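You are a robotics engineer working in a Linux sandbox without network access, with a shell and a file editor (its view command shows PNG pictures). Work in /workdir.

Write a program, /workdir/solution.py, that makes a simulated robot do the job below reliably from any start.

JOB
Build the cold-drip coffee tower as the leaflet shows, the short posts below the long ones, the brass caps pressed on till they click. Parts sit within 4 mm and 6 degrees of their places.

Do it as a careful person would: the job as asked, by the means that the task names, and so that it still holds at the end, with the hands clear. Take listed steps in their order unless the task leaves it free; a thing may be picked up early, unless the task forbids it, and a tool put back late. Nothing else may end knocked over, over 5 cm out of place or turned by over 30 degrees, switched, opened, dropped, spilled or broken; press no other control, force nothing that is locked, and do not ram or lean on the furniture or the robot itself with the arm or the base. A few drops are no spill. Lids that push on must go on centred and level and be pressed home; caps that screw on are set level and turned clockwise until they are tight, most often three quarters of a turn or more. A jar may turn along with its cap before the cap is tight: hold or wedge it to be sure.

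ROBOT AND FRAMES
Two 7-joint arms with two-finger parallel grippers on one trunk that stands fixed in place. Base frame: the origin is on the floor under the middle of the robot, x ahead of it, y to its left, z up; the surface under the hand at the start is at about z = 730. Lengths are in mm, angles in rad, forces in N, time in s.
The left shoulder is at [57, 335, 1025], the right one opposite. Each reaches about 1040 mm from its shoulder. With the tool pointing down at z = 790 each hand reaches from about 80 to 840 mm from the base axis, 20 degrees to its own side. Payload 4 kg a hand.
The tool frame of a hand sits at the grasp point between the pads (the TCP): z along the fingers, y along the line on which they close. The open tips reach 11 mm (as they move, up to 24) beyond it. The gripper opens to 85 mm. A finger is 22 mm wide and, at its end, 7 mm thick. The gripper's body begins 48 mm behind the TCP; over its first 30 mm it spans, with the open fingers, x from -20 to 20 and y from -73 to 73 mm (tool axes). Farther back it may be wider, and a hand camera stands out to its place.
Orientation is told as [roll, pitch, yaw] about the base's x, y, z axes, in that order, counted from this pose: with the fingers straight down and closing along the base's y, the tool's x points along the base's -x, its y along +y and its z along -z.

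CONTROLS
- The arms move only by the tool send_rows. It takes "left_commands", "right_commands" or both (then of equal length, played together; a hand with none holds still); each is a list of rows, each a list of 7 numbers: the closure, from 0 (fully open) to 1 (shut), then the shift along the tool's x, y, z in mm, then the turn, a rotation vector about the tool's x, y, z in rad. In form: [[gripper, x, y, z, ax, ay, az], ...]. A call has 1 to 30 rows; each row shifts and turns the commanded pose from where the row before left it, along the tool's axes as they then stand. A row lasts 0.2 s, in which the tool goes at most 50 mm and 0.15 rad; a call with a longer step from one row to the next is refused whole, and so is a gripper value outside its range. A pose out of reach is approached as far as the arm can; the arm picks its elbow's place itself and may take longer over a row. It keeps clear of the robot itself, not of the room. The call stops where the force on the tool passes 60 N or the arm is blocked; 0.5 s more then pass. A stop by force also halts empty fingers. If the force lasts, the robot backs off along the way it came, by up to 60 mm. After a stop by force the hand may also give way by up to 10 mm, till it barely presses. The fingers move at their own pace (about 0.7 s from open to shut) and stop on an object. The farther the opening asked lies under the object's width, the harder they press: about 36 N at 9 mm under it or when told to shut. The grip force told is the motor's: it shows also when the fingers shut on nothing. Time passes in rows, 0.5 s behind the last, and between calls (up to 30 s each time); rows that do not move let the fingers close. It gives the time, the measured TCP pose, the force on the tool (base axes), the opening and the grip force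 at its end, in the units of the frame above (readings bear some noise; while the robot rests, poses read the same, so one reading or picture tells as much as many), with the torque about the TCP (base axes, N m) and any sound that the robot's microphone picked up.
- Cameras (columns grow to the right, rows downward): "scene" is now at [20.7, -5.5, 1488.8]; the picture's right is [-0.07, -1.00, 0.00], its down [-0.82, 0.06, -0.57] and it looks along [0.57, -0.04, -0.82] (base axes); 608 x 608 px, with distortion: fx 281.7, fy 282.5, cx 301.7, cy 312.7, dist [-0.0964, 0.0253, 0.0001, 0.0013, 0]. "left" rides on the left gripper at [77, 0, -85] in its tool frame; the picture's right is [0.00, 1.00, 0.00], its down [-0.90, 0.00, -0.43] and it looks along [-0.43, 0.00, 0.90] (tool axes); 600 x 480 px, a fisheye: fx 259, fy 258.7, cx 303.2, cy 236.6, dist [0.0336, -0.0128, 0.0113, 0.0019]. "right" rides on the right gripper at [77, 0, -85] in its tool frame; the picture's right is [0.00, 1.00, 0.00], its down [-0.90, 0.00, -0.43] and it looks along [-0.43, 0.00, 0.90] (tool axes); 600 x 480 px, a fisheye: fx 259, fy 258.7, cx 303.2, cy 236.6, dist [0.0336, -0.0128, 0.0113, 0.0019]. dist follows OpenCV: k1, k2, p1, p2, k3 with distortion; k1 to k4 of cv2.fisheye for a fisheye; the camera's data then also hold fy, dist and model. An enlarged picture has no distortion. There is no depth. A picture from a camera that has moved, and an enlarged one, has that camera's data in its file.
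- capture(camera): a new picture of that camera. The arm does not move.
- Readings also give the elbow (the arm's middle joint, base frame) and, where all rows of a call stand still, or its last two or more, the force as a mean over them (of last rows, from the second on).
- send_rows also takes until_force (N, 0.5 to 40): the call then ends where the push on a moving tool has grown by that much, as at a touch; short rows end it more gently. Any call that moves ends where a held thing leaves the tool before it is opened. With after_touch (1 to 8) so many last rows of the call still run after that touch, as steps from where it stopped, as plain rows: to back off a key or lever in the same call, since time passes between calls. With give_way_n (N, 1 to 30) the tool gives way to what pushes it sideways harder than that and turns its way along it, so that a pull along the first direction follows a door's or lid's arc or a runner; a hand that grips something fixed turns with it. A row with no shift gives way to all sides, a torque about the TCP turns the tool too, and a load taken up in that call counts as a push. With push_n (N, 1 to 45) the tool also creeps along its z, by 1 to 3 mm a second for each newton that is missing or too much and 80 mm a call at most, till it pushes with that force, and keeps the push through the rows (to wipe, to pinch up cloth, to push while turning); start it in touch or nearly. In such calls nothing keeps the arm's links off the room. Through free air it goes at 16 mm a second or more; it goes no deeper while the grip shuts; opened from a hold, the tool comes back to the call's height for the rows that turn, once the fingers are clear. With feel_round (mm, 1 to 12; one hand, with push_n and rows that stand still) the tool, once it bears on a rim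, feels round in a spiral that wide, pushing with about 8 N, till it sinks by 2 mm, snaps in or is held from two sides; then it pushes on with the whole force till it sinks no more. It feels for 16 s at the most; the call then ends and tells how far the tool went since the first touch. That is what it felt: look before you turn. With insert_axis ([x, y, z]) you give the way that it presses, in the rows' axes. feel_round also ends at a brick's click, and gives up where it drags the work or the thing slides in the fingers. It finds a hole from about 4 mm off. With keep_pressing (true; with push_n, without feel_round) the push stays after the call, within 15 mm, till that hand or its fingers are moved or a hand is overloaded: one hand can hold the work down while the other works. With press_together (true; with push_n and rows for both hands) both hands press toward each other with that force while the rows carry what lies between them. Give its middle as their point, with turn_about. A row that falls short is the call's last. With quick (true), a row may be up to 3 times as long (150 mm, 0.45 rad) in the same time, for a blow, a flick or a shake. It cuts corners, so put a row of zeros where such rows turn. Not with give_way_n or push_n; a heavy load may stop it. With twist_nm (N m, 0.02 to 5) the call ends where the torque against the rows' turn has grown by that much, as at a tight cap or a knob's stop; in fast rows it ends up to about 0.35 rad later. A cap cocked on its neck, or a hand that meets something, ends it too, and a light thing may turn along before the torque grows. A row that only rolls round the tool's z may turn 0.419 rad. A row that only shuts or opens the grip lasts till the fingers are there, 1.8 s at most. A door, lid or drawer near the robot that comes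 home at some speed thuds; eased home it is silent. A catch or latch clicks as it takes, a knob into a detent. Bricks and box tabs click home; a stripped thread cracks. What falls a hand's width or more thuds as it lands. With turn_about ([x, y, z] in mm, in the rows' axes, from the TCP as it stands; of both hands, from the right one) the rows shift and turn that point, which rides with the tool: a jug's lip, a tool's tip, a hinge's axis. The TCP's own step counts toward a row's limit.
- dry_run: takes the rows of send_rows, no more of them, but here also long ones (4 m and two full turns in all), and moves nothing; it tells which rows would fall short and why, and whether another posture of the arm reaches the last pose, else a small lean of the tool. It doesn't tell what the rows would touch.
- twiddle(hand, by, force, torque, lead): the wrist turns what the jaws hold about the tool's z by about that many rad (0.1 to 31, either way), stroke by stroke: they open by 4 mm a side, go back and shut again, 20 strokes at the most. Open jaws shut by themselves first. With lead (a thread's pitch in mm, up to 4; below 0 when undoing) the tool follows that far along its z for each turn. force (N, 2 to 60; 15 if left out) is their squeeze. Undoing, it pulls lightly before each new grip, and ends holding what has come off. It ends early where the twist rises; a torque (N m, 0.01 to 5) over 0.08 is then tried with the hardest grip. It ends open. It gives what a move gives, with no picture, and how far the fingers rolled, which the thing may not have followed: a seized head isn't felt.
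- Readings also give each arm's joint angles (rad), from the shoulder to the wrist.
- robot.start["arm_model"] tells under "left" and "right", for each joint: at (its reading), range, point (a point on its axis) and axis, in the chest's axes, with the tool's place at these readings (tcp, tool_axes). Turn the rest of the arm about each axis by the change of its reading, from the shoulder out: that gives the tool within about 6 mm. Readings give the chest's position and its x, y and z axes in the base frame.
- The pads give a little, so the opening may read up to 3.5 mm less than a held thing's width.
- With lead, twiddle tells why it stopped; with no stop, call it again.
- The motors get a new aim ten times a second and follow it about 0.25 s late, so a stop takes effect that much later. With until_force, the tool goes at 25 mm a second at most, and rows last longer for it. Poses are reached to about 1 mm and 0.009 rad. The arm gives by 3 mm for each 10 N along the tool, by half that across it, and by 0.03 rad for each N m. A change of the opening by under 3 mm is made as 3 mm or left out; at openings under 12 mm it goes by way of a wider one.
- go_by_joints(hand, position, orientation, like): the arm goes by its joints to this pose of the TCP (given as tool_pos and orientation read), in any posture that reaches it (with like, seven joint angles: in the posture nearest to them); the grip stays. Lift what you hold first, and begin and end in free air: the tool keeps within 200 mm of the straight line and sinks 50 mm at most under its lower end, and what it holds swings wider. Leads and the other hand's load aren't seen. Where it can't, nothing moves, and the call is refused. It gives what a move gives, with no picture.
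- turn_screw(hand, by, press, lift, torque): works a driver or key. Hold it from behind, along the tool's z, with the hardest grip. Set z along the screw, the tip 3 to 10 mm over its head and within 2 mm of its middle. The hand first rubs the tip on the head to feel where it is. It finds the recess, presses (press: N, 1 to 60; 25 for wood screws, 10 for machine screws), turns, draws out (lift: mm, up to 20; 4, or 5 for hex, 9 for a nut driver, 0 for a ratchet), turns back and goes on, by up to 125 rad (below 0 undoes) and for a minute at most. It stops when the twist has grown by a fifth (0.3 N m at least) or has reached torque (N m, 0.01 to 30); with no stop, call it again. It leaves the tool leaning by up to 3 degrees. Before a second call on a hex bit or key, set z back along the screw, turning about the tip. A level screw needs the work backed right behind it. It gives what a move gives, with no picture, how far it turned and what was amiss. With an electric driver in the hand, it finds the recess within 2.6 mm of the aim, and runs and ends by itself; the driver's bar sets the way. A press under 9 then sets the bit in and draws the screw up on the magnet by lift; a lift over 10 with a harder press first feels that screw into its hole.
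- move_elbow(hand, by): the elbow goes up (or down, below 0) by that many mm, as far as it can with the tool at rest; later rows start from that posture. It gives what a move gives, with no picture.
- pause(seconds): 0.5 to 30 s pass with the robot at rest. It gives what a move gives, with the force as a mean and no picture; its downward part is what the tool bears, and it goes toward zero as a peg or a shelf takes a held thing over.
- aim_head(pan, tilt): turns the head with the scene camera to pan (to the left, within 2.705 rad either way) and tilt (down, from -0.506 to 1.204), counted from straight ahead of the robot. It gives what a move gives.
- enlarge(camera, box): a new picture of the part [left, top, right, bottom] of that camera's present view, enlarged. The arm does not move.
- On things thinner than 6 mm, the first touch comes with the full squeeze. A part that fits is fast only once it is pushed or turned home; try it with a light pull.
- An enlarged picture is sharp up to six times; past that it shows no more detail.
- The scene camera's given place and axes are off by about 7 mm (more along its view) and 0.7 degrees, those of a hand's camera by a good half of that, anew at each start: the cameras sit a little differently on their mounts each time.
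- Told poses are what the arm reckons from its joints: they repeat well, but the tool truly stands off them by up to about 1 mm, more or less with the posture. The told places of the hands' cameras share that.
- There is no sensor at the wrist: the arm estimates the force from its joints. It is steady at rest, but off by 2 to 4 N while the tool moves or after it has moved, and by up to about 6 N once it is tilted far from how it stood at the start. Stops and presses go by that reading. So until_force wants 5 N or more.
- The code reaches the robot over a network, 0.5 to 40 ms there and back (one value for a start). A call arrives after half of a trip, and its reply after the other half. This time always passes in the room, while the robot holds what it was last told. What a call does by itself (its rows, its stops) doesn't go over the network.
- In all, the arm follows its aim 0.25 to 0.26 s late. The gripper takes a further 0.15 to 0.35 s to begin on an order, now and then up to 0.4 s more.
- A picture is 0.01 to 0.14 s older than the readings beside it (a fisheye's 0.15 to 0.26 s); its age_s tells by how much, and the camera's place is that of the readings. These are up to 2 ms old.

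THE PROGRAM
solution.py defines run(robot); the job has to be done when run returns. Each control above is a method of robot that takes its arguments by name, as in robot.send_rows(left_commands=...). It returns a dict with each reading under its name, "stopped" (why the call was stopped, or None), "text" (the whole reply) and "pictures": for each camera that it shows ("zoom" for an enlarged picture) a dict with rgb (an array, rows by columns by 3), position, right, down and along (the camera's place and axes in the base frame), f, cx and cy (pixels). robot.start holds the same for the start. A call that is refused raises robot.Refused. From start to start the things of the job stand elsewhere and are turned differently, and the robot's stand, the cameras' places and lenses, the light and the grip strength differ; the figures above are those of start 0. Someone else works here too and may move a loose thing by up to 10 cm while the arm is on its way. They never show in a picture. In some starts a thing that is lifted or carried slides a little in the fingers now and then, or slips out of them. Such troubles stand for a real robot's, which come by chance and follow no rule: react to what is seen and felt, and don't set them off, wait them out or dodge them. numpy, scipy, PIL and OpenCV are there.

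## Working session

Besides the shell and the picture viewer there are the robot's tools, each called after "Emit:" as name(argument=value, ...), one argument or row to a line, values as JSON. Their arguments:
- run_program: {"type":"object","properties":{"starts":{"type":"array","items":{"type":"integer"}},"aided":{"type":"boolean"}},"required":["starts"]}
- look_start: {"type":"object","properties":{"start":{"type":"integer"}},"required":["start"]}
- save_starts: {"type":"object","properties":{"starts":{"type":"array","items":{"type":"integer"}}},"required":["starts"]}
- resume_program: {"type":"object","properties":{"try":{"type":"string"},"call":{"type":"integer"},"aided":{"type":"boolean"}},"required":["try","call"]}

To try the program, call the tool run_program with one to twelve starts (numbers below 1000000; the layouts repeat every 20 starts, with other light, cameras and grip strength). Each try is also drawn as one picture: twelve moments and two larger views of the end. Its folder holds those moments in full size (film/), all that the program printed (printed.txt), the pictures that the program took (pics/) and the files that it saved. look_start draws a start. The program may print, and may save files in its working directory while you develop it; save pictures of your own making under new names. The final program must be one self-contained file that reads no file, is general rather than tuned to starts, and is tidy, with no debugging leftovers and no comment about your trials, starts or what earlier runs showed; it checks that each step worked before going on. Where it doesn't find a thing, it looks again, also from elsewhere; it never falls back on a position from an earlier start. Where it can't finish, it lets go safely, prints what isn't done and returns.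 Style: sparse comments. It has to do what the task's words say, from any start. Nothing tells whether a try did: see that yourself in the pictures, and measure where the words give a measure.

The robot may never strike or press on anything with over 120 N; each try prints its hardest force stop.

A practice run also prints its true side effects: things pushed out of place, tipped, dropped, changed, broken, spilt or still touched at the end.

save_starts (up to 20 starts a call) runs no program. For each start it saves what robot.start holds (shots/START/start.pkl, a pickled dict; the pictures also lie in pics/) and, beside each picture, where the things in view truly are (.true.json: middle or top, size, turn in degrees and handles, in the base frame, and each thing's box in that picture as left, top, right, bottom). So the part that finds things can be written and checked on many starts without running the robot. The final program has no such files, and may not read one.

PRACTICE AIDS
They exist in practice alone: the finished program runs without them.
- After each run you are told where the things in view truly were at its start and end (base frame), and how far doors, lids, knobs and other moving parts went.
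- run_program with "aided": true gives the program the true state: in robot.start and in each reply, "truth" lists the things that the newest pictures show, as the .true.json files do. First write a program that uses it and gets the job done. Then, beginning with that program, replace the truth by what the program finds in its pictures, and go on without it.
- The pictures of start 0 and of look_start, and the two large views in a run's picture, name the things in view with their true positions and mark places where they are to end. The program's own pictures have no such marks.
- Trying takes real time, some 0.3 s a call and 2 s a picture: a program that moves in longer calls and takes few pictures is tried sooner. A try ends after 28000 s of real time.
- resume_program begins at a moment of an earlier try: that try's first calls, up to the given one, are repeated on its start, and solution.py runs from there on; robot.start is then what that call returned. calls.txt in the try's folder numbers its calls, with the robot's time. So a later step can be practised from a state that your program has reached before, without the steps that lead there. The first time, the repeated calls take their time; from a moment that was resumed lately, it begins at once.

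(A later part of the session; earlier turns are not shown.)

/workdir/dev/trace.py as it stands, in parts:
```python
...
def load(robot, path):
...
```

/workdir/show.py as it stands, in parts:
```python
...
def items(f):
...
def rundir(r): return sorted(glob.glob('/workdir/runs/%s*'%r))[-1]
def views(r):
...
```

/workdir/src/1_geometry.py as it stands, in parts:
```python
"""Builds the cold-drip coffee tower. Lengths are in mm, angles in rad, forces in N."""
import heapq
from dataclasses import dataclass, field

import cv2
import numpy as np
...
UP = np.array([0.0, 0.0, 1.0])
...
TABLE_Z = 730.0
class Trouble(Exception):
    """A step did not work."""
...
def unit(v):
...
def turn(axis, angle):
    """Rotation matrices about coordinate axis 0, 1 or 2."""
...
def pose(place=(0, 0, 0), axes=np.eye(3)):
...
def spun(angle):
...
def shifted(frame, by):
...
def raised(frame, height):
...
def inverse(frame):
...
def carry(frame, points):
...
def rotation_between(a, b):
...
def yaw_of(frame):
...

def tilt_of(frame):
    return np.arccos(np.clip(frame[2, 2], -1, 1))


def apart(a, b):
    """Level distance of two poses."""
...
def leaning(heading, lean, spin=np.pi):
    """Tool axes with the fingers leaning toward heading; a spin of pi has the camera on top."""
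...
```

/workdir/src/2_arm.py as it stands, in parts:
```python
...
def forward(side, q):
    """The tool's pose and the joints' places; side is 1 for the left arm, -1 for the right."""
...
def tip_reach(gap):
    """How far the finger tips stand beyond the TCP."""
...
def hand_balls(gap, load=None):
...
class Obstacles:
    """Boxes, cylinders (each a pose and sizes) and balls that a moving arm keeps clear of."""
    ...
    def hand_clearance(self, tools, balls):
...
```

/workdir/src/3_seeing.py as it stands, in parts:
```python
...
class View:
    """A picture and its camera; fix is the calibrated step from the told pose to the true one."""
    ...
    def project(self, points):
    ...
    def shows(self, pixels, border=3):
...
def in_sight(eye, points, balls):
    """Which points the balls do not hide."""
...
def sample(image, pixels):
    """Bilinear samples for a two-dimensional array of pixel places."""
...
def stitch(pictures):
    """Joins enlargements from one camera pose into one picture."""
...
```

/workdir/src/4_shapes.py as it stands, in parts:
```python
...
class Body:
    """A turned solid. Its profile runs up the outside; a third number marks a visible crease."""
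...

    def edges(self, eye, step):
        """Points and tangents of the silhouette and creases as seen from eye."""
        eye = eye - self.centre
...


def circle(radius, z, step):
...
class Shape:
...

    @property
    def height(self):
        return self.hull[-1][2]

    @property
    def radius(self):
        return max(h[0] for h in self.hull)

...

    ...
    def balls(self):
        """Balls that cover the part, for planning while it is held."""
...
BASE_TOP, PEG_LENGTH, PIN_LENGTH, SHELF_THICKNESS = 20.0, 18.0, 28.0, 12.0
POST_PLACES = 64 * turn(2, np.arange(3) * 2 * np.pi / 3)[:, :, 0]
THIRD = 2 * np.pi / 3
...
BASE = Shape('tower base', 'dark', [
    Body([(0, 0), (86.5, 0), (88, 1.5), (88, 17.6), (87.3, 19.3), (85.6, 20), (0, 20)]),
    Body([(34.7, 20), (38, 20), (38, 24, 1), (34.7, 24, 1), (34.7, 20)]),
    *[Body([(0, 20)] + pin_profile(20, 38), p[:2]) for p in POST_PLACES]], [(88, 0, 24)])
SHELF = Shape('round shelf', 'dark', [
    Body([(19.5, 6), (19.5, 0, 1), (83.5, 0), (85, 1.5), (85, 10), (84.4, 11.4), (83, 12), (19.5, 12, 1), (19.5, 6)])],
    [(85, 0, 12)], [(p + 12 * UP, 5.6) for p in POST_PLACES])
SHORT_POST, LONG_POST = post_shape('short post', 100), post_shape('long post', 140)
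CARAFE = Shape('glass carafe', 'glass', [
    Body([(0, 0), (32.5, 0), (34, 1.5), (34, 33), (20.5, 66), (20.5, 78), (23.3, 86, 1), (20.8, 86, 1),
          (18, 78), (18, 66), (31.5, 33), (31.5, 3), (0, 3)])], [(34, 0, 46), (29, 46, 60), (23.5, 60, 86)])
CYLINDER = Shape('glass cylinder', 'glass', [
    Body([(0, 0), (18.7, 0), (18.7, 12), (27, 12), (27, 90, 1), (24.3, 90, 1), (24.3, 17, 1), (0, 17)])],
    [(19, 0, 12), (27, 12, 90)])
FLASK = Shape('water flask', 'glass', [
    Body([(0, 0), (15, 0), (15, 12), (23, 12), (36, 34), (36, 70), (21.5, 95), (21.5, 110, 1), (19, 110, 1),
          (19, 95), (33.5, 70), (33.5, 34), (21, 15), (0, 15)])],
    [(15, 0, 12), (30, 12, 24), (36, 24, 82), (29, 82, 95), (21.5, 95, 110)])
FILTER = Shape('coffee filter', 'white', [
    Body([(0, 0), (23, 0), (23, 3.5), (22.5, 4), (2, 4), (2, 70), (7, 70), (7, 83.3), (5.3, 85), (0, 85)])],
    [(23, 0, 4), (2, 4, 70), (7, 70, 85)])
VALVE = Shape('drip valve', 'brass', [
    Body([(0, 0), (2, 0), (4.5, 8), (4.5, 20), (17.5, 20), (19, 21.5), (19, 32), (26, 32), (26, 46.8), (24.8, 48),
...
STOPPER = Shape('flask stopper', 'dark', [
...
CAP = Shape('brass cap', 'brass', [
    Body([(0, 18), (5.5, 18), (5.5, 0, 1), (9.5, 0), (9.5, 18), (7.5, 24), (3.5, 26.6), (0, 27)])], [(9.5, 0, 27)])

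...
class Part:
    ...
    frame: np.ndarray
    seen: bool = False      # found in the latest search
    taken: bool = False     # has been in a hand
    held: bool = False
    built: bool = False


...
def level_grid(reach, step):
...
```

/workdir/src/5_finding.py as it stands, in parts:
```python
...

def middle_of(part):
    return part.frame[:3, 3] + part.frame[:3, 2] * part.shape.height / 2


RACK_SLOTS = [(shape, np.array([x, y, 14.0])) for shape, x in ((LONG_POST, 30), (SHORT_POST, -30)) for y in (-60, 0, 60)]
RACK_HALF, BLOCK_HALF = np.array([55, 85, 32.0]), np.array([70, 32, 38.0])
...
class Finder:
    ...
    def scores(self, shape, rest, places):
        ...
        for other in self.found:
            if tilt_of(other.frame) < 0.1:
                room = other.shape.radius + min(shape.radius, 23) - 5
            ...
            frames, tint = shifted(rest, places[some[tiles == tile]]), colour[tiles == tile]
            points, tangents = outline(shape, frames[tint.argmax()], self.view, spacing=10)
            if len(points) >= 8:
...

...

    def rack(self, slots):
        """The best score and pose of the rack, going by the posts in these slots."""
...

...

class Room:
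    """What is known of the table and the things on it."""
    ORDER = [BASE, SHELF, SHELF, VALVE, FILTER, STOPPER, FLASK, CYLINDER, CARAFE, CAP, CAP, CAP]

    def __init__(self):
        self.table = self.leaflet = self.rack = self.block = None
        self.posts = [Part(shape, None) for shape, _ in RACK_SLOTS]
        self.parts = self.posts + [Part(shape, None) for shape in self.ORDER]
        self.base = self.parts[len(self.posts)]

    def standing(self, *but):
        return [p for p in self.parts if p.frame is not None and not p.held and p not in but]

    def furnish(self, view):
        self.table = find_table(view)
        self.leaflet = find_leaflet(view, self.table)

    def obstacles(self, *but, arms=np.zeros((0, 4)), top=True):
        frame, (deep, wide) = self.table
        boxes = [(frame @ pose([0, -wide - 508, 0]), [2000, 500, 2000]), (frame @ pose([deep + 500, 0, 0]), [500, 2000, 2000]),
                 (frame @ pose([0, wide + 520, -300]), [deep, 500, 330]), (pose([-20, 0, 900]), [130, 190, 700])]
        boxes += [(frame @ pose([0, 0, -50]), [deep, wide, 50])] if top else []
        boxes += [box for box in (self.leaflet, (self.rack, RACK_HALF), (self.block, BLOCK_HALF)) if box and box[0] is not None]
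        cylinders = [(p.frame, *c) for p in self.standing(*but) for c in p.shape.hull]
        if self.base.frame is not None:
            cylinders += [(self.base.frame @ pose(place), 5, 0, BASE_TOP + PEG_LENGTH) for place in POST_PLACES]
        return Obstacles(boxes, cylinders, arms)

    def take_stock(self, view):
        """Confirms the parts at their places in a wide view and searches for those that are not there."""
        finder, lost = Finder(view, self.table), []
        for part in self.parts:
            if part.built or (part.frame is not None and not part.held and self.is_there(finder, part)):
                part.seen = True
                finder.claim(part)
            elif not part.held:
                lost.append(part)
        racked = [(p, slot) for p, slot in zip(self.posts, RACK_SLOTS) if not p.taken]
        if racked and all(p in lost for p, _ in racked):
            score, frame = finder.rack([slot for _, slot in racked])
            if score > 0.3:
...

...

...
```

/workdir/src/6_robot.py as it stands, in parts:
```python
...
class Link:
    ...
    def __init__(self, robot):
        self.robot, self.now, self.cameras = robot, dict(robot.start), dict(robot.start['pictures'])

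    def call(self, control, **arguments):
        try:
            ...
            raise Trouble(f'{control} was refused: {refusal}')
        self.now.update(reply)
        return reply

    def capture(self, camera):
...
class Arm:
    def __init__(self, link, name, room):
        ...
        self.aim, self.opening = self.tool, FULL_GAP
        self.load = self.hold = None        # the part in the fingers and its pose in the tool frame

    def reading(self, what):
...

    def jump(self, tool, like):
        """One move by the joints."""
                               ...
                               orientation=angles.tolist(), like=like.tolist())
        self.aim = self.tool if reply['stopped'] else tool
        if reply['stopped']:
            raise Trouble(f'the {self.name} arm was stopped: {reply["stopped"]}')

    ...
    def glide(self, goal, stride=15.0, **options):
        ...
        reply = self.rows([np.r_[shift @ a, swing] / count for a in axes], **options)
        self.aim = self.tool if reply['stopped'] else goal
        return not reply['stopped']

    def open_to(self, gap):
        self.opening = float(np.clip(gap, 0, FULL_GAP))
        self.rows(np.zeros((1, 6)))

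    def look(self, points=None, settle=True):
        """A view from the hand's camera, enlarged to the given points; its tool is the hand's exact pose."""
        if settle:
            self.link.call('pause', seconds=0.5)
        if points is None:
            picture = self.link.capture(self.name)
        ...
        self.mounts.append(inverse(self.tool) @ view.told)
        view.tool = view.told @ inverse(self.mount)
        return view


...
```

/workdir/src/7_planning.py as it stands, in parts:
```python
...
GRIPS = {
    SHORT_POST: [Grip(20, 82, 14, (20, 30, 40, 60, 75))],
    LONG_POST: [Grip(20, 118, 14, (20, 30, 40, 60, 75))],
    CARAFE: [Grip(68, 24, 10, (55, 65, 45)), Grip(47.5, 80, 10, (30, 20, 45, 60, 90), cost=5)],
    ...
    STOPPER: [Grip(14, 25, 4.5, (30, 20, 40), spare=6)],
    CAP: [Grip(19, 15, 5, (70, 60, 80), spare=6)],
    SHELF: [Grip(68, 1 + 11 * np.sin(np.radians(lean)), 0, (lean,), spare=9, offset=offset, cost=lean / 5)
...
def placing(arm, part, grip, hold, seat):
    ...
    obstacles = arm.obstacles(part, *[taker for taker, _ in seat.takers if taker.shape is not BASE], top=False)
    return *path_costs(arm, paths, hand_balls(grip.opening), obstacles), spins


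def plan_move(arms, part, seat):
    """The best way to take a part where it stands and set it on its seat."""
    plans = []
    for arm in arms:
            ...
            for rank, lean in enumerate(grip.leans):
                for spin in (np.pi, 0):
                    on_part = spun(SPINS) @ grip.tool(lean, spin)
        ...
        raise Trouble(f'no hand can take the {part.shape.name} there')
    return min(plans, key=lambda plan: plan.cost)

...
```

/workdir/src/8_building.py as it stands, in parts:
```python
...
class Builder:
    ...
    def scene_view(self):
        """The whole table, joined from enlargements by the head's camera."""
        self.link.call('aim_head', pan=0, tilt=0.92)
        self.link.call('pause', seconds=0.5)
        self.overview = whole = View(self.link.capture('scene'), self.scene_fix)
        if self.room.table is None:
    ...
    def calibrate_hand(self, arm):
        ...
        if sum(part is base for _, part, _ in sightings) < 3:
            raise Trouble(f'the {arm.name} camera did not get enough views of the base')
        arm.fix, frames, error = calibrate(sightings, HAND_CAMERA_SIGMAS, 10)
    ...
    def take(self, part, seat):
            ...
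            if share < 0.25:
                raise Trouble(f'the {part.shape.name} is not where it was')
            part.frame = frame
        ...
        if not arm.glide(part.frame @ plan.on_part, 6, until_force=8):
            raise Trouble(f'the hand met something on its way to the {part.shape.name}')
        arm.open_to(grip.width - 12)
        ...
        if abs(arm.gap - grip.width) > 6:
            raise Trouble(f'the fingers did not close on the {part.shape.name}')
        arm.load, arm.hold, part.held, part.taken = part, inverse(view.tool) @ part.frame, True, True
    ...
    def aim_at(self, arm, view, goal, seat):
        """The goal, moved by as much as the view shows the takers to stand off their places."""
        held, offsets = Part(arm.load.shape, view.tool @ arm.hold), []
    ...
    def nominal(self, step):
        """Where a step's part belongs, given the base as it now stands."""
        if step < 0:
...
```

View /workdir/my/a.png

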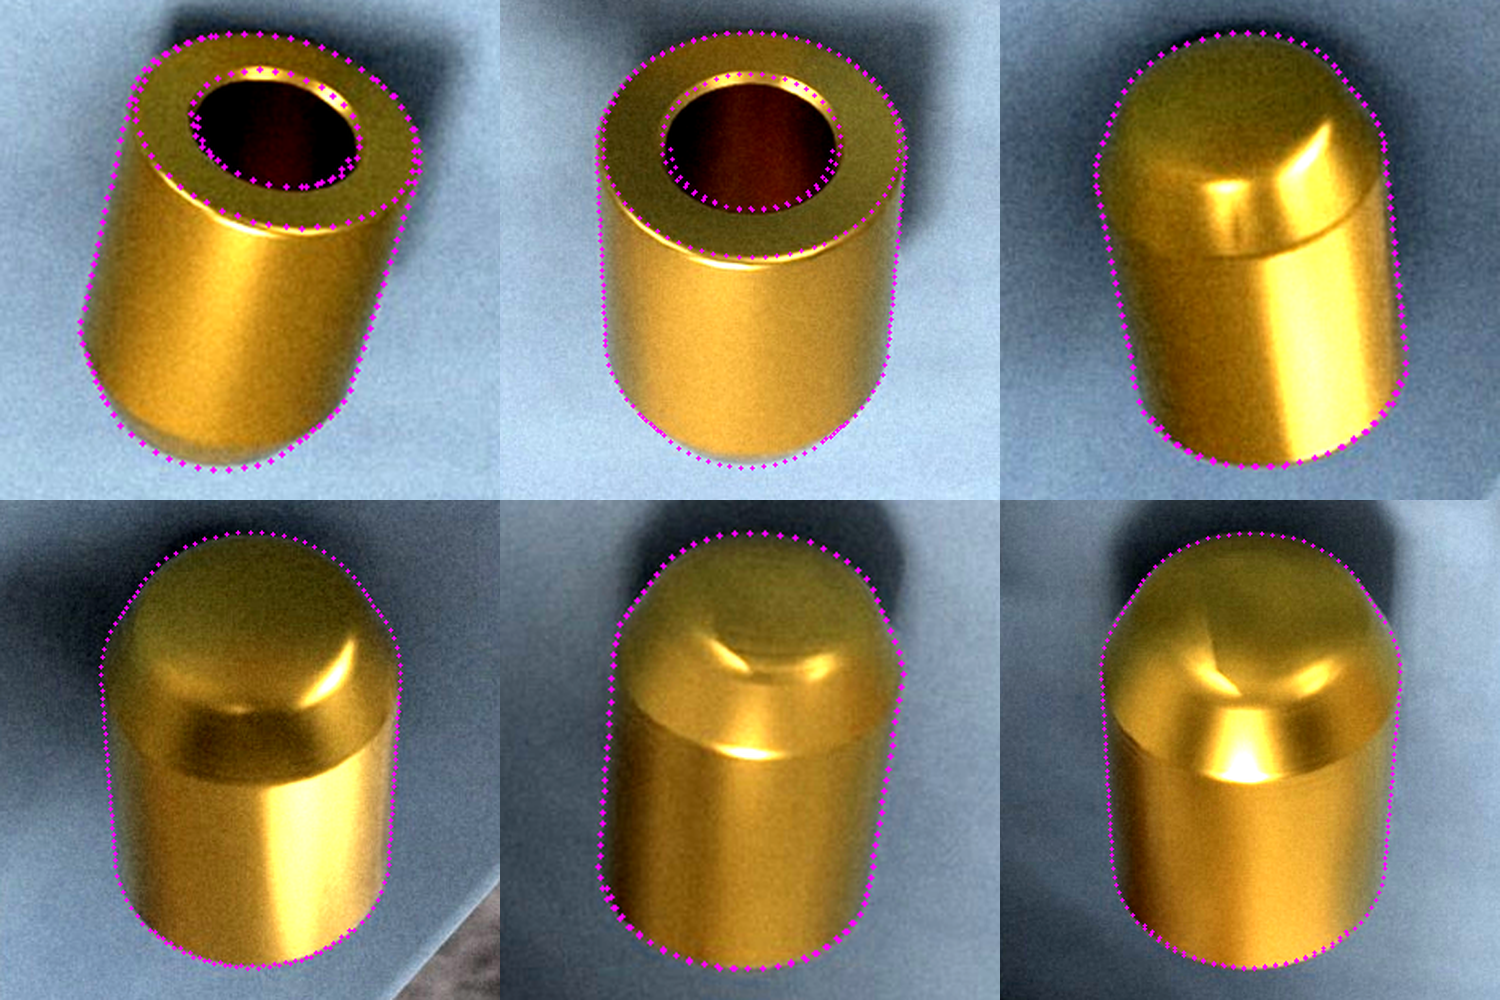

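```bash
cd /workdir && mkdir -p old && cp -r src old/src1 && python3 - <<'E'
import re
def sub(path, a, b, n=1):
    s=open(path).read(); assert s.count(a)>=1, (path,a); open(path,'w').write(s.replace(a,b) if n==0 else s.replace(a,b,n))
sub('src/1_geometry.py','import heapq\n','import heapq\nimport re\nimport time\n')
# ---- shapes
sub('src/4_shapes.py',"""Body([(0, 18), (5.5, 18), (5.5, 0, 1), (9.5, 0), (9.5, 18), (7.5, 24), (3.5, 26.6), (0, 27)])], [(9.5, 0, 27)])""",
"""Body([(0, 18), (5.4, 18), (5.4, 0, 1), (9.4, 0, 1), (9.4, 20), (7.5, 24.5), (3.8, 26), (0, 26.5)])], [(9.5, 0, 26.5)])""")
sub('src/4_shapes.py',"(23.3, 86, 1), (20.8, 86, 1)","(23.7, 86, 1), (21.1, 86, 1)")
sub('src/4_shapes.py',"""    seen: bool = False      # found in the latest search
    taken: bool = False     # has been in a hand
    held: bool = False
    built: bool = False
""","""    lost: bool = False      # it is not at its frame, or has none yet
    refuted: bool = False   # a close look has shown that
    taken: bool = False     # it has been in a hand
    held: bool = False
    built: bool = False

    @property
    def middle(self):
        return self.frame[:3, 3] + self.frame[:3, 2] * self.shape.height / 2

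    def turned(self, angles):
        \"\"\"Its poses when turned about the upright through its middle.\"\"\"
        return pose(self.middle) @ spun(angles) @ pose(-self.middle) @ self.frame
""")
s=open('src/4_shapes.py').read().rstrip('\n')+'''


def settle(part, view, reach, others, sigmas=(2, 2, 0, 0, 0, 0.05), turns=(0,)):
    """The pose of a resting part in a close view, within reach of its frame, and the share of its outline that fits."""
    shape = part.shape
    frame = search(shape, part.turned(np.array(turns)), level_grid(reach, 1.5), [view], 1.5, others)[1]
    sigmas = np.multiply(sigmas, [1, 1, 1, 1, 1, is_lying(frame) or shape in (BASE, SHELF)])
    return refine(shape, frame, [view], sigmas, pose(Part(shape, frame).middle), others)


def shows_bore(view, frame):
    """Whether a cap's dark bore is seen where this pose has its open end."""
    bore, rim = (np.median(sample(view.image, view.project(carry(frame, circle(r, 0, 1)[0]))[None])[..., 1]) for r in (3, 7.5))
    return rim > 1.3 * bore


def locate(part, view, reach, others, sigmas=(2, 2, 0, 0, 0, 0.05)):
    """Like settle, for a part that may be turned any way."""
    shape = part.shape
    frame, share = settle(part, view, reach, others, sigmas, np.arange(0, 2 * np.pi, 0.16) if is_lying(part.frame) else (0,))
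    if shape in (BASE, SHELF):
        return settle(Part(shape, frame), view, 1.5, others, sigmas, np.arange(-THIRD / 2, THIRD / 2, 0.03))
    if shape is CAP and is_lying(frame):
        other_way = settle(Part(CAP, frame), view, 6, others, sigmas, np.pi + np.array([-0.1, 0, 0.1]))
        facing, averted = sorted([(frame, share), other_way], key=lambda fit: fit[0][:3, 2] @ (view.eye - frame[:3, 3]))
        return facing if shows_bore(view, facing[0]) else averted
    return frame, share

'''
open('src/4_shapes.py','w').write(s+'\n')
sub('src/1_geometry.py','''def tilt_of(frame):
    return np.arccos(np.clip(frame[2, 2], -1, 1))
''','''def is_lying(frame):
    return abs(frame[2, 2]) < 0.95
''')
# ---- finding
s=open('src/5_finding.py').read()
s=s.replace('''def middle_of(part):
    return part.frame[:3, 3] + part.frame[:3, 2] * part.shape.height / 2


''','')
s=s.replace("if tilt_of(other.frame) < 0.1:","if not is_lying(other.frame):")
s=s.replace("""            points, tangents = outline(shape, frames[tint.argmax()], self.view, spacing=10)""","""            points, tangents = outline(shape, frames[tint.argmax()], self.view, spacing=10)""")
s=s.replace('''    def rack(self, slots):''','''    def denies(self, part, others):
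        """Whether the part's place is in plain sight and the part is not there."""
        clear, whole = (len(outline(part.shape, part.frame, self.view, some)[0]) for some in (others, ()))
        framed = self.view.shows(self.view.project(carry(part.frame, part.shape.balls()[:, :3])), 10).all()
        if not framed or clear < max(0.7 * whole, 8) or not in_sight(self.view.eye, part.middle[None], self.view.balls)[0]:
            return False
        middle = part.middle * [1, 1, 0]
        return self.best(part.shape, [shifted(part.frame, -middle)], middle + level_grid(7.5, 2.5))[0] < 0.8 * part.shape.telling

    def rack(self, slots):''')
s=s[:s.index('class Room:')]+'''class Room:
    """What is known of the table and the things on it."""
    ORDER = [BASE, SHELF, SHELF, VALVE, FILTER, STOPPER, FLASK, CYLINDER, CARAFE, CAP, CAP, CAP]

    def __init__(self):
        self.table = self.leaflet = self.rack = self.block = None
        self.posts = [Part(shape, None, lost=True) for shape, _ in RACK_SLOTS]
        self.parts = self.posts + [Part(shape, None, lost=True) for shape in self.ORDER]
        self.base = self.parts[len(self.posts)]

    def standing(self, *but):
        return [p for p in self.parts if not p.lost and not p.held and p not in but]

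    def furnish(self, view):
        self.table = find_table(view)
        self.leaflet = find_leaflet(view, self.table)

    def obstacles(self, *but, arms=np.zeros((0, 4)), top=True):
        frame, (deep, wide) = self.table
        boxes = [(frame @ pose([0, -wide - 508, 0]), [2000, 500, 2000]), (frame @ pose([deep + 500, 0, 0]), [500, 2000, 2000]),
                 (frame @ pose([0, wide + 520, -300]), [deep, 500, 330]), (pose([-20, 0, 900]), [130, 190, 700])]
        boxes += [(frame @ pose([0, 0, -50]), [deep, wide, 50])] if top else []
        boxes += [box for box in (self.leaflet, (self.rack, RACK_HALF), (self.block, BLOCK_HALF)) if box and box[0] is not None]
        cylinders = [(p.frame, *c) for p in self.standing(*but) for c in p.shape.hull]
        if self.base.frame is not None:
            cylinders += [(self.base.frame @ pose(place), 5, 0, BASE_TOP + PEG_LENGTH) for place in POST_PLACES]
        return Obstacles(boxes, cylinders, arms)

    def put(self, part, frame):
        """Notes where a part has been found; the base takes along what is built on it."""
        if part is self.base and part.frame is not None:
            frame = frame @ spun(THIRD * np.round(yaw_of(inverse(frame) @ part.frame) / THIRD))
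            for other in self.parts:
                if other.built:
                    other.frame = frame @ inverse(part.frame) @ other.frame
        part.frame, part.lost, part.refuted = frame, False, False

    def take_stock(self, view):
        """Confirms the parts at their places in a wide view and searches for those that are not there."""
        finder = Finder(view, self.table)

        def is_doubtful(part):
            return not part.held and not part.built and (part.lost or finder.denies(part, self.standing(part)))

        racked = [(p, slot) for p, slot in zip(self.posts, RACK_SLOTS) if not p.taken]
        if len(racked) > 2 and sum(is_doubtful(p) for p, _ in racked) > 1:
            score, frame = finder.rack([slot for _, slot in racked])
            if score > 0.3:
                self.rack = frame
                for part, (_, slot) in racked:
                    self.put(part, frame @ pose(slot))
        doubtful = [part for part in self.parts if is_doubtful(part)]
        for part in self.standing(*doubtful):
            finder.claim(part)
        for upset in (False, True):
            doubtful = [part for part in doubtful if not self.search_for(finder, part, upset)]
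        for part in doubtful:
            part.refuted = False
        self.seat_valve()

    def seat_valve(self):
        """A valve next to the flask stands in the block's second hole."""
        valve, flask = (next(p for p in self.parts if p.shape is shape) for shape in (VALVE, FLASK))
        if not (valve.lost or valve.taken or flask.lost) and flask.frame[2, 3] > TABLE_Z + 9 and apart(valve.frame, flask.frame) < 86:
            x, y = flask.frame[:2, 3] - valve.frame[:2, 3]
            self.block = pose([*(valve.frame + flask.frame)[:2, 3] / 2, TABLE_Z], turn(2, np.arctan2(y, x)))
            valve.frame = pose([*valve.frame[:2, 3], TABLE_Z + VALVE_RISE])

    def search_for(self, finder, part, upset):
        """Looks for a part in its usual attitude, or upset; tells whether it was found."""
        shape, places, rests = part.shape, finder.places, resting_poses(part.shape)
        if part.refuted:
            places = places[np.linalg.norm(places[:, :2] - part.middle[:2], axis=1) > 12]
        elif not part.lost:
            places = places[np.linalg.norm(places[:, :2] - part.middle[:2], axis=1) < 130]
        if (shape is CAP) == upset:
            options = [(rests[:1], places)]
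            if shape is FLASK:
                options.append(([pose(UP * FLASK_RISE)], places[finder.nearby('pale', places + UP * BLOCK_HALF[2], 40) > 0.15]))
            if part in self.posts and self.rack is not None:
                options.append((rests[:1], carry(self.rack, np.vstack([slot + level_grid(2.5, 2.5) for _, slot in RACK_SLOTS]))))
        else:
            options = [([spun(yaw) @ rest for rest in rests[1:] for yaw in (FULL_TURN if is_lying(rest) else [0])], places)]
        if upset and (part.frame is None or shape in (BASE, SHELF)):
            return False
        found = [finder.best(shape, *option) for option in options]
        score, frame = found[-1] if found[-1][0] >= shape.telling else found[0]
        if score < shape.telling:
            return False
        if shape in (BASE, SHELF):
            frame = search(shape, frame @ spun(np.arange(0, THIRD, 0.04)), level_grid(3, 1.5), [finder.view], 1.5, finder.found)[1]
        self.put(part, frame)
        if shape is FLASK and frame[2, 3] > TABLE_Z + 9 and not is_lying(frame):
            self.block = finder.block(part)
        finder.claim(part)
        return True


'''
open('src/5_finding.py','w').write(s)
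# ---- robot
p='src/6_robot.py'
sub(p,"""        self.robot, self.now, self.cameras = robot, dict(robot.start), dict(robot.start['pictures'])
""","""        self.robot, self.now, self.cameras = robot, dict(robot.start), dict(robot.start['pictures'])
        self.heard = []
""")
sub(p,"""        self.now.update(reply)
""","""        self.now.update(reply)
        self.heard += re.findall(r'\\w+', ' '.join(re.findall(r'heard:(.*)', reply['text'])))
""")
sub(p,"""        self.load = self.hold = None        # the part in the fingers and its pose in the tool frame
""","""        self.load = self.hold = self.grip = None        # the part in the fingers, its pose in the tool frame, its grip
""")
sub(p,"""        self.aim = self.tool if reply['stopped'] else tool
        if reply""","""        self.aim = self.tool if reply['stopped'] else tool
        self.check_load()
        if reply""")
sub(p,"""    def jump(self, tool, like):""","""    def check_load(self):
        if self.load and self.gap < 4:
            part, self.load = self.load, None
            part.frame, part.held, part.lost = self.tool @ self.hold, False, True
            raise Trouble(f'the {part.shape.name} slipped out of the fingers')

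    def jump(self, tool, like):""")
sub(p,"""        self.aim = self.tool if reply['stopped'] else goal
        return not reply['stopped']
""","""        self.aim = self.tool if reply['stopped'] else goal
        self.check_load()
        return not reply['stopped']

    def move(self, goal, stride=15.0):
        if not self.glide(goal, stride):
            raise Trouble(f'the {self.name} hand met something')

    def relax(self):
        \"\"\"Stops pressing on whatever the hand bears on.\"\"\"
        self.glide(self.tool)
""")
sub(p,"""            self.link.call('pause', seconds=0.5)
        if points""","""            time.sleep(0.5)
        if points""")
sub(p,"""        view.tool = view.told @ inverse(self.mount)
""","""        view.tool = view.told @ inverse(self.mount)
        self.check_load()
""")
open(p,'a').write('\n\n')
# ---- planning
p='src/7_planning.py'
sub(p,"""    SHORT_POST: [Grip(20, 82, 14, (20, 30, 40, 60, 75))],
    LONG_POST: [Grip(20, 118, 14, (20, 30, 40, 60, 75))],""","""    SHORT_POST: [Grip(20, 82, 14, (20, 30, 40, 60, 75)), Grip(20, 75, 5, (70, 60), cost=8)],
    LONG_POST: [Grip(20, 118, 14, (20, 30, 40, 60, 75)), Grip(20, 105, 5, (70, 60), cost=8)],""")
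sub(p,"CAP: [Grip(19, 15, 5, (70, 60, 80), spare=6)],","CAP: [Grip(19, 16.5, 5, (70, 80, 60), spare=6)],")
sub(p,"""    return *path_costs(arm, paths, hand_balls(grip.opening), obstacles), spins
""","""    cost, q = path_costs(arm, paths, hand_balls(grip.opening), obstacles)
    return np.where(clears_table(tools, grip), cost, np.inf), q, spins
""")
sub(p,'''def plan_move(arms, part, seat):
    """The best way to take a part where it stands and set it on its seat."""
    plans = []''','''def plan_move(arms, part, seat, attempt=0):
    """The best way to take a part where it stands and set it on its seat; later attempts choose more freely."""
    plans, rng = [], np.random.default_rng(attempt)''')
sub(p,"for spin in (np.pi, 0):","for spin in (np.pi, 0)[:1 if part.shape is CAP else 2]:")
sub(p,"min(plans, key=lambda plan: plan.cost)","min(plans, key=lambda plan: plan.cost + 3 * attempt * rng.random())")
open(p,'a').write('\n\n')
E
cat > src/8_surveying.py <<'E'
# ---------------------------------------------------------------- surveying

# The views of the base that calibrate a hand's camera: change of heading, lean, spin, distance.
CALIBRATION_VIEWS = [(0, 0.55, 1, 230), (0, 0.35, 1, 130), (0, 0.3, 0.5, 150), (0, 0.3, 1.5, 150), (-0.6, 0.65, 1, 150)]
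HAND_CAMERA_SIGMAS, SCENE_CAMERA_SIGMAS = np.repeat([3.0, 0.006], 3), np.repeat([7.0, 0.012], 3)


class Surveyor:
    """Calibrates the cameras and keeps the room's contents up to date."""

    def __init__(self, link, room, arms):
        self.link, self.room, self.arms = link, room, arms
        self.scene_fix, self.overview = np.zeros(6), None

    def scene_view(self):
        """The whole table with the arms out of the way, joined from enlargements by the head's camera."""
        for arm in self.arms:
            arm.park()
        self.link.call('aim_head', pan=0, tilt=0.92)
        time.sleep(0.5)
        self.overview = self.link.capture('scene')
        whole = View(self.overview, self.scene_fix)
        if self.room.table is None:
            self.room.furnish(whole)
        frame, (deep, wide) = self.room.table
        corners = [(x, y, z) for x in (-deep, 0.7 * deep) for y in (-wide, wide) for z in (0, 60)]
        pixels = whole.project(carry(frame, np.array(corners)))
        size, low, high = 0.44 * whole.picture['f'], pixels.min(0) - 4, pixels.max(0) + 4
        u, v = (np.linspace(a + size / 2, b - size / 2, int((b - a) / (0.92 * size)) + 1) for a, b in zip(low, high))
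        return View(stitch([self.link.enlarge('scene', np.array([a, b]), size) for a in u for b in v]), self.scene_fix)

    @staticmethod
    def face(arm, target, swing, lean, spin, distance, clearance=45):
        """Points the hand at a target from a distance, or from higher up if need be; tells whether it could."""
        x, y = target[:2] - [59, arm.side * 335]
        axes = leaning(np.arctan2(y, x) + arm.side * swing, lean, spin * np.pi)
        tools, obstacles = raised(backed(pose(target, axes), distance), np.arange(0, 150, 15.0)), arm.obstacles()
        cost, q = arm.postures(tools[:, None], obstacles)
        fit = np.flatnonzero((cost < 12) & (obstacles.hand_clearance(tools, arm.balls()) > clearance))
        if len(fit):
            arm.travel(q[fit[0], 0])
        return len(fit) > 0

    def calibrate_hand(self, arm):
        """Finds how the hand's camera sits from views of the base and the shelves, and gives the parts so measured."""
        room, base, sightings = self.room, self.room.base, []
        for stance in CALIBRATION_VIEWS:
            if not self.face(arm, base.frame[:3, 3] + 40 * UP, *stance, clearance=45 if sightings else 75):
                continue
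            for part in room.standing():
                if part.shape in (BASE, SHELF) and unit(part.middle - arm.tool[:3, 3]) @ (arm.tool @ arm.mount)[:3, 2] > 0.55:
                    known = any(part is s[1] for s in sightings)
                    view = arm.look(surround(part, 15 if known else 35), settle=part is base)
                    frame, share = (settle if known else locate)(part, view, 12 if known else 40, room.standing(part),
                                                                 (3, 3, 3, 0.01, 0.01, 0.05))
                    if share > 0.4:
                        part.frame = part.frame if known else pose([*frame[:2, 3], TABLE_Z], turn(2, yaw_of(frame)))
                        sightings.append((view, part, frame))
                    elif part is base and sum(s[1] is base for s in sightings) < 3:
                        raise Trouble('the base is not where it was')
        if sum(s[1] is base for s in sightings) < 3:
            raise Trouble(f'the {arm.name} camera did not get enough views of the base')
        fix, frames, error = calibrate(sightings, HAND_CAMERA_SIGMAS, 10)
        if error > 0.5:
            raise Trouble(f'the views of the {arm.name} camera do not agree')
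        arm.fix, arm.calibrated = fix, True
        for part, frame in frames.items():
            room.put(part, frame)
        return list(frames)

    def calibrate_scene(self, anchors, first_frames):
        """Finds how the head's camera sits from parts that a hand has measured, and takes stock afresh."""
        room, view, sightings = self.room, self.scene_view(), []
        for part in anchors:
            seen, share = settle(Part(part.shape, first_frames[part]), view, 3, [], (3, 3, 0, 0, 0, 0.05))
            if share > 0.4:
                sightings.append((view, part, seen @ spun(THIRD * np.round(yaw_of(inverse(seen) @ part.frame) / THIRD))))
        if sightings:
            self.scene_fix = calibrate(sightings, SCENE_CAMERA_SIGMAS, 0.01)[0]
        for part in room.standing(*anchors):
            part.frame, part.lost = None, True
        room.furnish(View(self.overview, self.scene_fix))
        room.take_stock(View(view.picture, self.scene_fix))

    def get_ready(self):
        left, right = self.arms
        self.survey([self.room.base])
        if not left.calibrated:
            first_frames = {part: part.frame for part in self.room.standing()}
            self.calibrate_scene(self.calibrate_hand(left), first_frames)
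        self.calibrate_hand(right)

    def survey(self, wanted):
        """Looks the table over again, and through the hands' cameras while a wanted part stays lost."""
        self.room.take_stock(self.scene_view())
        self.seek(wanted)

    def seek(self, wanted):
        frame, (deep, wide) = self.room.table
        spots = list(carry(frame, np.array([(x * deep, y * wide, 0) for x in (-0.6, 0.1) for y in (-0.65, 0, 0.65)])))
        spots = [p.middle * [1, 1, 0] + TABLE_Z * UP for p in wanted if p.lost and p.frame is not None] + spots
        for spot in spots:
            for arm in sorted(self.arms, key=lambda arm: -arm.side * spot[1]):
                if any(p.lost for p in wanted) and not arm.load and self.face(arm, spot, 0, 0.6, 1, 270, clearance=75):
                    self.room.take_stock(arm.look())
        for part in wanted:
            if part.lost:
                raise Trouble(f'the {part.shape.name} is nowhere to be seen')

    def measure_base(self):
        """Finds the base, and with it the tower, in a close view by an empty hand."""
        base = self.room.base
        for arm in [arm for arm in self.arms if not arm.load]:
            for lean, distance in ((0.8, 200), (1.05, 230), (0.55, 230)):
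                if self.face(arm, base.frame[:3, 3] + 40 * UP, 0, lean, 1, distance):
                    frame, share = locate(base, arm.look(surround(base, 35)), 30, self.room.standing(base))
                    if share > 0.5:
                        return self.room.put(base, frame)
        raise Trouble('the base is not where it was')


E
git init -q . 2>/dev/null; rm src/8_building.py
cat > src/9_building.py <<'E'
# ---------------------------------------------------------------- building

@dataclass
class Step:
    shape: Shape
    height: float           # of the part's foot over the table
    depth: float            # how far it goes into or over what takes it
    takers: list            # the steps whose parts take it; BASE for the base
    post: int = None        # which of the three post places it has


STEPS = [Step(CARAFE, 20, 4, [BASE]), *[Step(SHORT_POST, 20, 18, [BASE], k) for k in range(3)],
         Step(SHELF, 120, 28, [1, 2, 3]), Step(CYLINDER, 120, 12, [4]), Step(FILTER, 137, 73, [5]),
         *[Step(LONG_POST, 132, 16, [1 + k], k) for k in range(3)],
         Step(SHELF, 272, 28, [7, 8, 9]), *[Step(CAP, 284, 16, [7 + k], k) for k in range(3)],
         Step(VALVE, 252, 32, [10]), Step(FLASK, 288, 12, [14]), Step(STOPPER, 391, 7, [15])]
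ATTEMPTS = 7


class Builder:
    def __init__(self, robot):
        self.link, self.room = Link(robot), Room()
        self.arms = left, right = [Arm(self.link, name, self.room) for name in ('left', 'right')]
        left.other, right.other = right, left
        self.surveyor = Surveyor(self.link, self.room, self.arms)
        self.built, self.post_places, self.origin = {BASE: self.room.base}, None, None
        self.done = 0

    # ---- taking

    def approach(self, part, seat, attempt):
        """Brings a hand before the part, measures the part from there and gives the plan that holds."""
        for _ in range(4):
            plan, planned = plan_move(self.arms, part, seat, attempt), part.frame
            arm = plan.arm
            arm.travel(plan.posture)
            arm.open_to(plan.grip.opening)
            frame, share = locate(part, arm.look(surround(part, 25)), 15, self.room.standing(part))
            self.confirm(part, frame, share)
            if np.linalg.norm(rotation_between(planned, frame)) < 0.25 \
                    and taking(arm, part, plan.grip, plan.on_part[None])[0][0] < plan.taking_cost + 5:
                return plan
        raise Trouble(f'the {part.shape.name} looks different from each side')

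    @staticmethod
    def confirm(part, frame, share):
        if share < part.shape.convincing:
            part.lost = part.refuted = True
            raise Trouble(f'the {part.shape.name} is not where it was')
        part.frame = frame

    def take(self, part, seat, attempt):
        plan = self.approach(part, seat, attempt)
        arm, grip = plan.arm, plan.grip
        try:
            arm.move(backed(part.frame @ plan.on_part, 25))
            self.confirm(part, *settle(part, arm.look(surround(part, 8)), 3, self.room.standing(part)))
            if not arm.glide(part.frame @ plan.on_part, 6, until_force=8):
                raise Trouble(f'the hand met something on its way to the {part.shape.name}')
            arm.open_to(0)
            view = arm.look(surround(part, 8))
            if abs(arm.gap - grip.width) > 6:
                raise Trouble(f'the fingers did not close on the {part.shape.name}')
        except Trouble:
            arm.open_to(grip.opening)
            arm.glide(backed(arm.aim, LEAVE_BACK))
            raise
        arm.load, arm.grip, arm.hold = part, grip, inverse(view.tool) @ part.frame
        part.held, part.taken, self.origin = True, True, part.frame
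        self.check_hold(arm, view)
        arm.move(raised(arm.aim, LIFT), 8)
        self.check_hold(arm, arm.look(surround(part, 12, arm.tool @ arm.hold)))
        return arm

    @staticmethod
    def check_hold(arm, view):
        """Measures how the part sits in the fingers; tells whether it has slid."""
        shape, believed, closing = arm.load.shape, view.tool @ arm.hold, view.tool[:3, 1]
        pinch = carry(view.tool, UP[None] * (tip_reach(arm.gap) - arm.grip.depth))[0]
        level = pose(pinch, turn(2, np.arctan2(-closing[0], closing[1])))
        frame, share = refine(shape, believed, [view], (1.5, 1, 0, 0.005, 0.01, 0.02 * (shape is SHELF)), level)
        tilts = level @ pose(axes=turn(1, np.arange(-5, 6) * 0.04)) @ inverse(level) @ frame
        moved = search(shape, tilts, level_grid(14, 1)[:, [0, 2, 1]] @ level[:3, :3].T, [view], 1)[1]
        moved, new_share = refine(shape, moved, [view], (2, 1, 2, 0.01, 0.04, 0.02 * (shape is SHELF)), level)
        slid = new_share > share + 0.1
        arm.hold = inverse(view.tool) @ (moved if slid else frame)
        return slid

    # ---- setting down

    def aim_at(self, arm, view, goal, seat):
        """The goal, moved by as much as the view shows the takers to stand off their places."""
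        held, offsets, missed = Part(arm.load.shape, view.tool @ arm.hold), [], False
        for taker, nominal in seat.takers:
            others = [*self.room.standing(taker), held]
            if len(outline(taker.shape, taker.frame, view, others)[0]) >= 30:
                frame = search(taker.shape, [taker.frame], level_grid(5, 1), [view], 1, others)[1]
                frame, share = refine(taker.shape, frame, [view], (1, 1, 0, 0, 0, 0.01 * (taker.shape is BASE)), others=others)
                missed |= share < 0.4
                if share >= 0.4:
                    taker.frame = frame
                    offsets.append(frame[:3, 3] - nominal[:3, 3] if len(seat.takers) > 1
                                   else (frame @ inverse(nominal) @ goal - goal)[:3, 3])
        if missed and not offsets:
            raise Trouble(f'the seat of the {held.shape.name} is not where it was')
        return shifted(goal, np.mean(offsets, 0) * [1, 1, 0]) if offsets else goal

    def line_up(self, arm, seat):
        """Holds the part just over its seat, and gives the pose that it is to reach."""
        part = arm.load
        for _ in range(4):
            cost, q, spins = placing(arm, part, arm.grip, arm.hold, seat)
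            k = (cost + 0.5 * np.abs(q - arm.q).max(1)).argsort()[0]
            if not np.isfinite(cost[k]):
                break
            goal = seat.frame @ spun(spins[k])
            tool, posture = peeking(arm, goal, seat, q[k])
            arm.travel(posture, tool)
            view = arm.look(np.vstack([surround(part, 6, arm.tool @ arm.hold), *[seat.mouth + d for d in level_grid(20, 20)]]))
            if self.check_hold(arm, view):
                continue
            goal = self.aim_at(arm, view, goal, seat)
            arm.move(raised(goal, seat.depth + HOVER) @ inverse(arm.hold))
            arm.jump(raised(goal, seat.depth + 6) @ inverse(arm.hold), arm.q)
            if not self.check_hold(arm, arm.look(surround(part, 10, arm.tool @ arm.hold))):
                return goal
            arm.move(raised(arm.aim, HOVER))
        raise Trouble(f'the {part.shape.name} does not sit in the fingers as it should')

    def set_down(self, arm, seat):
        part, goal = arm.load, self.line_up(arm, seat)

        def height_left():
            return (arm.tool @ arm.hold)[2, 3] - goal[2, 3]

        arm.glide(raised(goal, -6) @ inverse(arm.hold), 4, until_force=12)
        if height_left() > (4 if part.shape is CAP else 2.5):
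            arm.rows(np.zeros((2, 6)), push_n=10, feel_round=4, insert_axis=(-arm.tool[2, :3]).tolist())
            arm.aim = arm.tool
        arm.relax()
        if height_left() > 4:
            arm.glide(raised(arm.aim, seat.depth + HOVER - height_left()), 8)
            raise Trouble(f'the {part.shape.name} stuck on the way to its seat')
        part.frame, part.held, arm.load = goal, False, None
        arm.open_to(arm.grip.opening)

    def withdraw(self, arm, part):
        """Backs the hand away from a part that it has let go, and checks that the part stays."""
        arm.glide(backed(arm.aim, LEAVE_BACK), 10)
        view, others = arm.look(surround(part, 10)), self.room.standing(part)
        frame, share = refine(part.shape, part.frame, [view], (1, 1, 0, 0, 0, 0.01 * (part.shape is SHELF)), others=others)
        self.confirm(part, frame, 1.5 * share)

    def press_home(self, arm, cap):
        """Presses on a cap with the side of the shut fingers till it clicks."""
        axes, start = arm.aim[:3, :3], arm.aim
        side = -axes[:, 0] * np.sign(axes[2, 0])
        on_top = pose(cap.frame[:3, 3] + (CAP.height + 0.5) * UP - 11 * side - (tip_reach(0) - 14) * axes[:, 2], axes)
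        arm.move(raised(start, CAP.height + 4))
        arm.opening = 0
        arm.move(raised(on_top, 6), 4)
        for force in (30, 40):
            if not self.has_clicked():
                arm.glide(raised(on_top, -force), 2.5, until_force=force)
                arm.relax()
        arm.glide(raised(on_top, 10))
        return self.has_clicked()

    def has_clicked(self):
        sounds = [sound for sound in self.link.heard if sound in ('snap', 'click', 'pop')]
        return bool(sounds) and sounds[-1] != 'pop'

    def put_back(self, arm):
        part = arm.load
        self.set_down(arm, Seat(self.origin, 34, [], self.origin[None, :3, 3]))
        self.withdraw(arm, part)

    # ---- the steps

    def nominal(self, number):
        """Where a step's part belongs, given the base as it now stands."""
        if number is BASE:
            return self.room.base.frame
        step = STEPS[number]
        return self.room.base.frame @ pose(UP * step.height + (0 if step.post is None else self.post_places[step.post]))

    def seat_for(self, number):
        step, frame = STEPS[number], self.nominal(number)
        on_pins = step.shape is SHELF or step.post is not None
        rim = circle(5 if on_pins else step.shape.hull[0][0], step.depth, 8)[0]
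        mouth = np.vstack([rim + place for place in POST_PLACES]) if step.shape is SHELF else rim
        return Seat(frame, step.depth, [(self.built[k], self.nominal(k)) for k in step.takers], carry(frame, mouth))

    def choose(self, shape, attempt):
        """A loose part of this shape: one that was dropped, or else the farthest, comes first."""
        loose = [p for p in self.room.parts if p.shape is shape and not p.built]
        if all(p.lost for p in loose):
            self.surveyor.seek(loose[:1])
        found = sorted([p for p in loose if not p.lost], key=lambda p: (not p.taken, -p.frame[0, 3]))
        return found[attempt // 3 % len(found)]

    def holder(self):
        return next((arm for arm in self.arms if arm.load), None)

    def do_step(self, number, attempt):
        if attempt:
            self.recover(attempt)
        seat = self.seat_for(number)
        arm = self.holder() or self.take(self.choose(STEPS[number].shape, attempt), seat, attempt)
        part, self.link.heard = arm.load, []
        self.set_down(arm, seat)
        clicked = part.shape is not CAP or self.press_home(arm, part)
        self.withdraw(arm, part)
        if not clicked:
            raise Trouble('the cap did not click')
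        part.built, self.built[number] = True, part

    def recover(self, attempt):
        """Lets things come to rest and looks at the table and the tower again."""
        self.link.call('pause', seconds=1.5)
        for arm in self.arms:
            with suppress(Trouble):
                arm.check_load()
        self.surveyor.survey([self.room.base])
        if self.holder():
            if attempt % 3 == 0:
                self.put_back(self.holder())
            self.surveyor.measure_base()

    def get_ready(self, attempt):
        for arm in self.arms if self.room.table is None else ():
            arm.jump(forward(arm.side, arm.rest)[0], arm.rest)
        self.surveyor.get_ready()
        self.post_places = POST_PLACES[np.argsort(-carry(self.room.base.frame, POST_PLACES)[:, 0])]
        with suppress(Trouble):
            self.surveyor.seek(self.room.parts)

    def build(self):
        persist(self.get_ready)
        while self.done < len(STEPS):
            persist(partial(self.do_step, self.done))
            self.done += 1

    def stand_clear(self):
        """Puts back what a hand still holds and takes the hands away."""
        for arm in self.arms:
            with suppress(Trouble):
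                if arm.load:
                    self.put_back(arm)
            with suppress(Trouble):
                arm.park()


def persist(action):
    """Tries an action till it works, telling it how many attempts have failed."""
    for attempt in range(ATTEMPTS):
        try:
            return action(attempt)
        except Trouble as trouble:
            print(f'Trouble: {trouble}.')
    raise Trouble(f'{ATTEMPTS} attempts at a step failed')


def run(robot):
    builder = Builder(robot)
    try:
        builder.build()
        print('The tower is built.')
    except Trouble as trouble:
        print(f'Stopped: {trouble}. Not in place:', ', '.join(step.shape.name for step in STEPS[builder.done:]))
    builder.stand_clear()
E
python3 - <<'E'
def sub(path, a, b):
    s=open(path).read(); assert s.count(a)>=1, (path,a); open(path,'w').write(s.replace(a,b,1))
sub('/workdir/src/1_geometry.py','from dataclasses import dataclass, field\n','from contextlib import suppress\nfrom dataclasses import dataclass, field\nfrom functools import partial\n')
sub('/workdir/src/4_shapes.py','''    def edges(self, eye, step):
        found = [body''','''    @property
    def convincing(self):
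        """The share of the outline that has to fit in a close view."""
        return 0.4 if self.material == 'glass' else 0.5

    def edges(self, eye, step):
        found = [body''')
E
./build.sh && cat > t8.py <<'E'
from show import *
import time
# true finds and null finds in first-look views
R=[]
for r in ('010','011','012'):
    V=views(r);F=list(items(rundir(r)+'/fits.pkl'));L=open(rundir(r)+'/log.txt').read().split('PLAN')[1:]
    for blk in L:
        n=int(re.search(r'fit \[(\d+)\]',blk).group(1));f=[x for x in F if x[0]==[n]][0];R.append((r,n,view(V[n]),SH[f[1]],f[3]))
for r,n,v,sh,f in R:
    p=Part(sh,shifted(f,[5,-4,0]));oth=[q for q in v.parts if not(q.shape is sh and apart(q.frame,f)<25)]
    t=time.time();g,s=locate(p,v,15,oth);t=time.time()-t
    nul=[locate(Part(sh,shifted(f,d)),v,15,oth)[1] for d in ([25,0,0],[0,28,0],[-25,-25,0],[0,-45,0])]
    oth_s=[locate(Part(s2,pose([*f[:2,3],730])),v,15,[])[1] for s2 in (CARAFE,CYLINDER,FILTER,STOPPER,VALVE) if s2 is not sh]
    extra=''
    if sh is CAP:
        for ff in (g,Part(sh,g).turned(np.pi)):
            extra+=str([round(float(np.median(sample(v.image, v.project(carry(ff, circle(r_, 0, 1)[0]))[None])[..., 1]))) for r_ in (3,7.5)])
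    print(r,n,sh.name[:12],(g-f)[:3,3].round(1),'%.2f t%.1f'%(s,t),'shifted',np.round(nul,2),'other',np.round(oth_s,2),extra)
E
python3 t8.py
```

```text
010 60 glass carafe [0.  0.2 0. ] 0.66 t0.1 shifted [0.37 0.33 0.34 0.38] other [0.51 0.46 0.48 0.61] 
010 88 short post [0. 0. 0.] 0.80 t0.1 shifted [0.56 0.54 0.32 0.26] other [0.3  0.27 0.35 0.32 0.3 ] 
011 87 short post [-0. -0.  0.] 0.88 t0.1 shifted [0.5  0.49 0.29 0.23] other [0.37 0.37 0.52 0.46 0.41] 
011 115 short post [-0. -0.  0.] 0.81 t0.1 shifted [0.45 0.45 0.31 0.57] other [0.36 0.36 0.48 0.43 0.44] 
011 143 short post [-0. -0.  0.] 0.79 t0.1 shifted [0.33 0.44 0.28 0.6 ] other [0.39 0.42 0.46 0.45 0.46] 
011 171 round shelf [0.1 0.  0. ] 0.91 t0.5 shifted [0.27 0.23 0.23 0.29] other [0.25 0.24 0.31 0.37 0.23] 
011 199 glass cylind [-0.5 -0.3  0. ] 0.80 t0.1 shifted [0.33 0.3  0.28 0.3 ] other [0.35 0.49 0.45 0.4 ] 
011 227 coffee filte [-0.1  0.1  0. ] 0.85 t0.1 shifted [0.38 0.37 0.4  0.31] other [0.33 0.39 0.46 0.38] 
011 256 long post [-0.  0.  0.] 0.82 t0.1 shifted [0.47 0.52 0.39 0.31] other [0.34 0.34 0.38 0.37 0.47] 
011 284 long post [-0.  0.  0.] 0.82 t0.1 shifted [0.44 0.47 0.5  0.3 ] other [0.31 0.28 0.43 0.46 0.46] 
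011 312 long post [0. 0. 0.] 0.88 t0.1 shifted [0.53 0.44 0.33 0.4 ] other [0.34 0.33 0.46 0.35 0.54] 
011 341 round shelf [0. 0. 0.] 0.93 t0.5 shifted [0.27 0.26 0.21 0.21] other [0.26 0.24 0.27 0.28 0.43] 
012 369 brass cap [-21.3   4.1   0. ] 0.95 t0.5 shifted [0.52 0.48 0.44 0.36] other [0.37 0.4  0.41 0.38 0.34] [84, 179][216, 228]
012 402 brass cap [-0.1  0.4  0. ] 0.96 t0.5 shifted [0.41 0.44 0.56 0.49] other [0.5  0.44 0.42 0.43 0.44] [216, 209][170, 172]
012 437 brass cap [0.4 0.1 0. ] 0.98 t0.5 shifted [0.62 0.36 0.46 0.57] other [0.37 0.4  0.54 0.48 0.48] [180, 167][157, 135]
012 471 drip valve [0. 0. 0.] 0.99 t0.1 shifted [0.49 0.33 0.41 0.34] other [0.52 0.47 0.49 0.51] 
```

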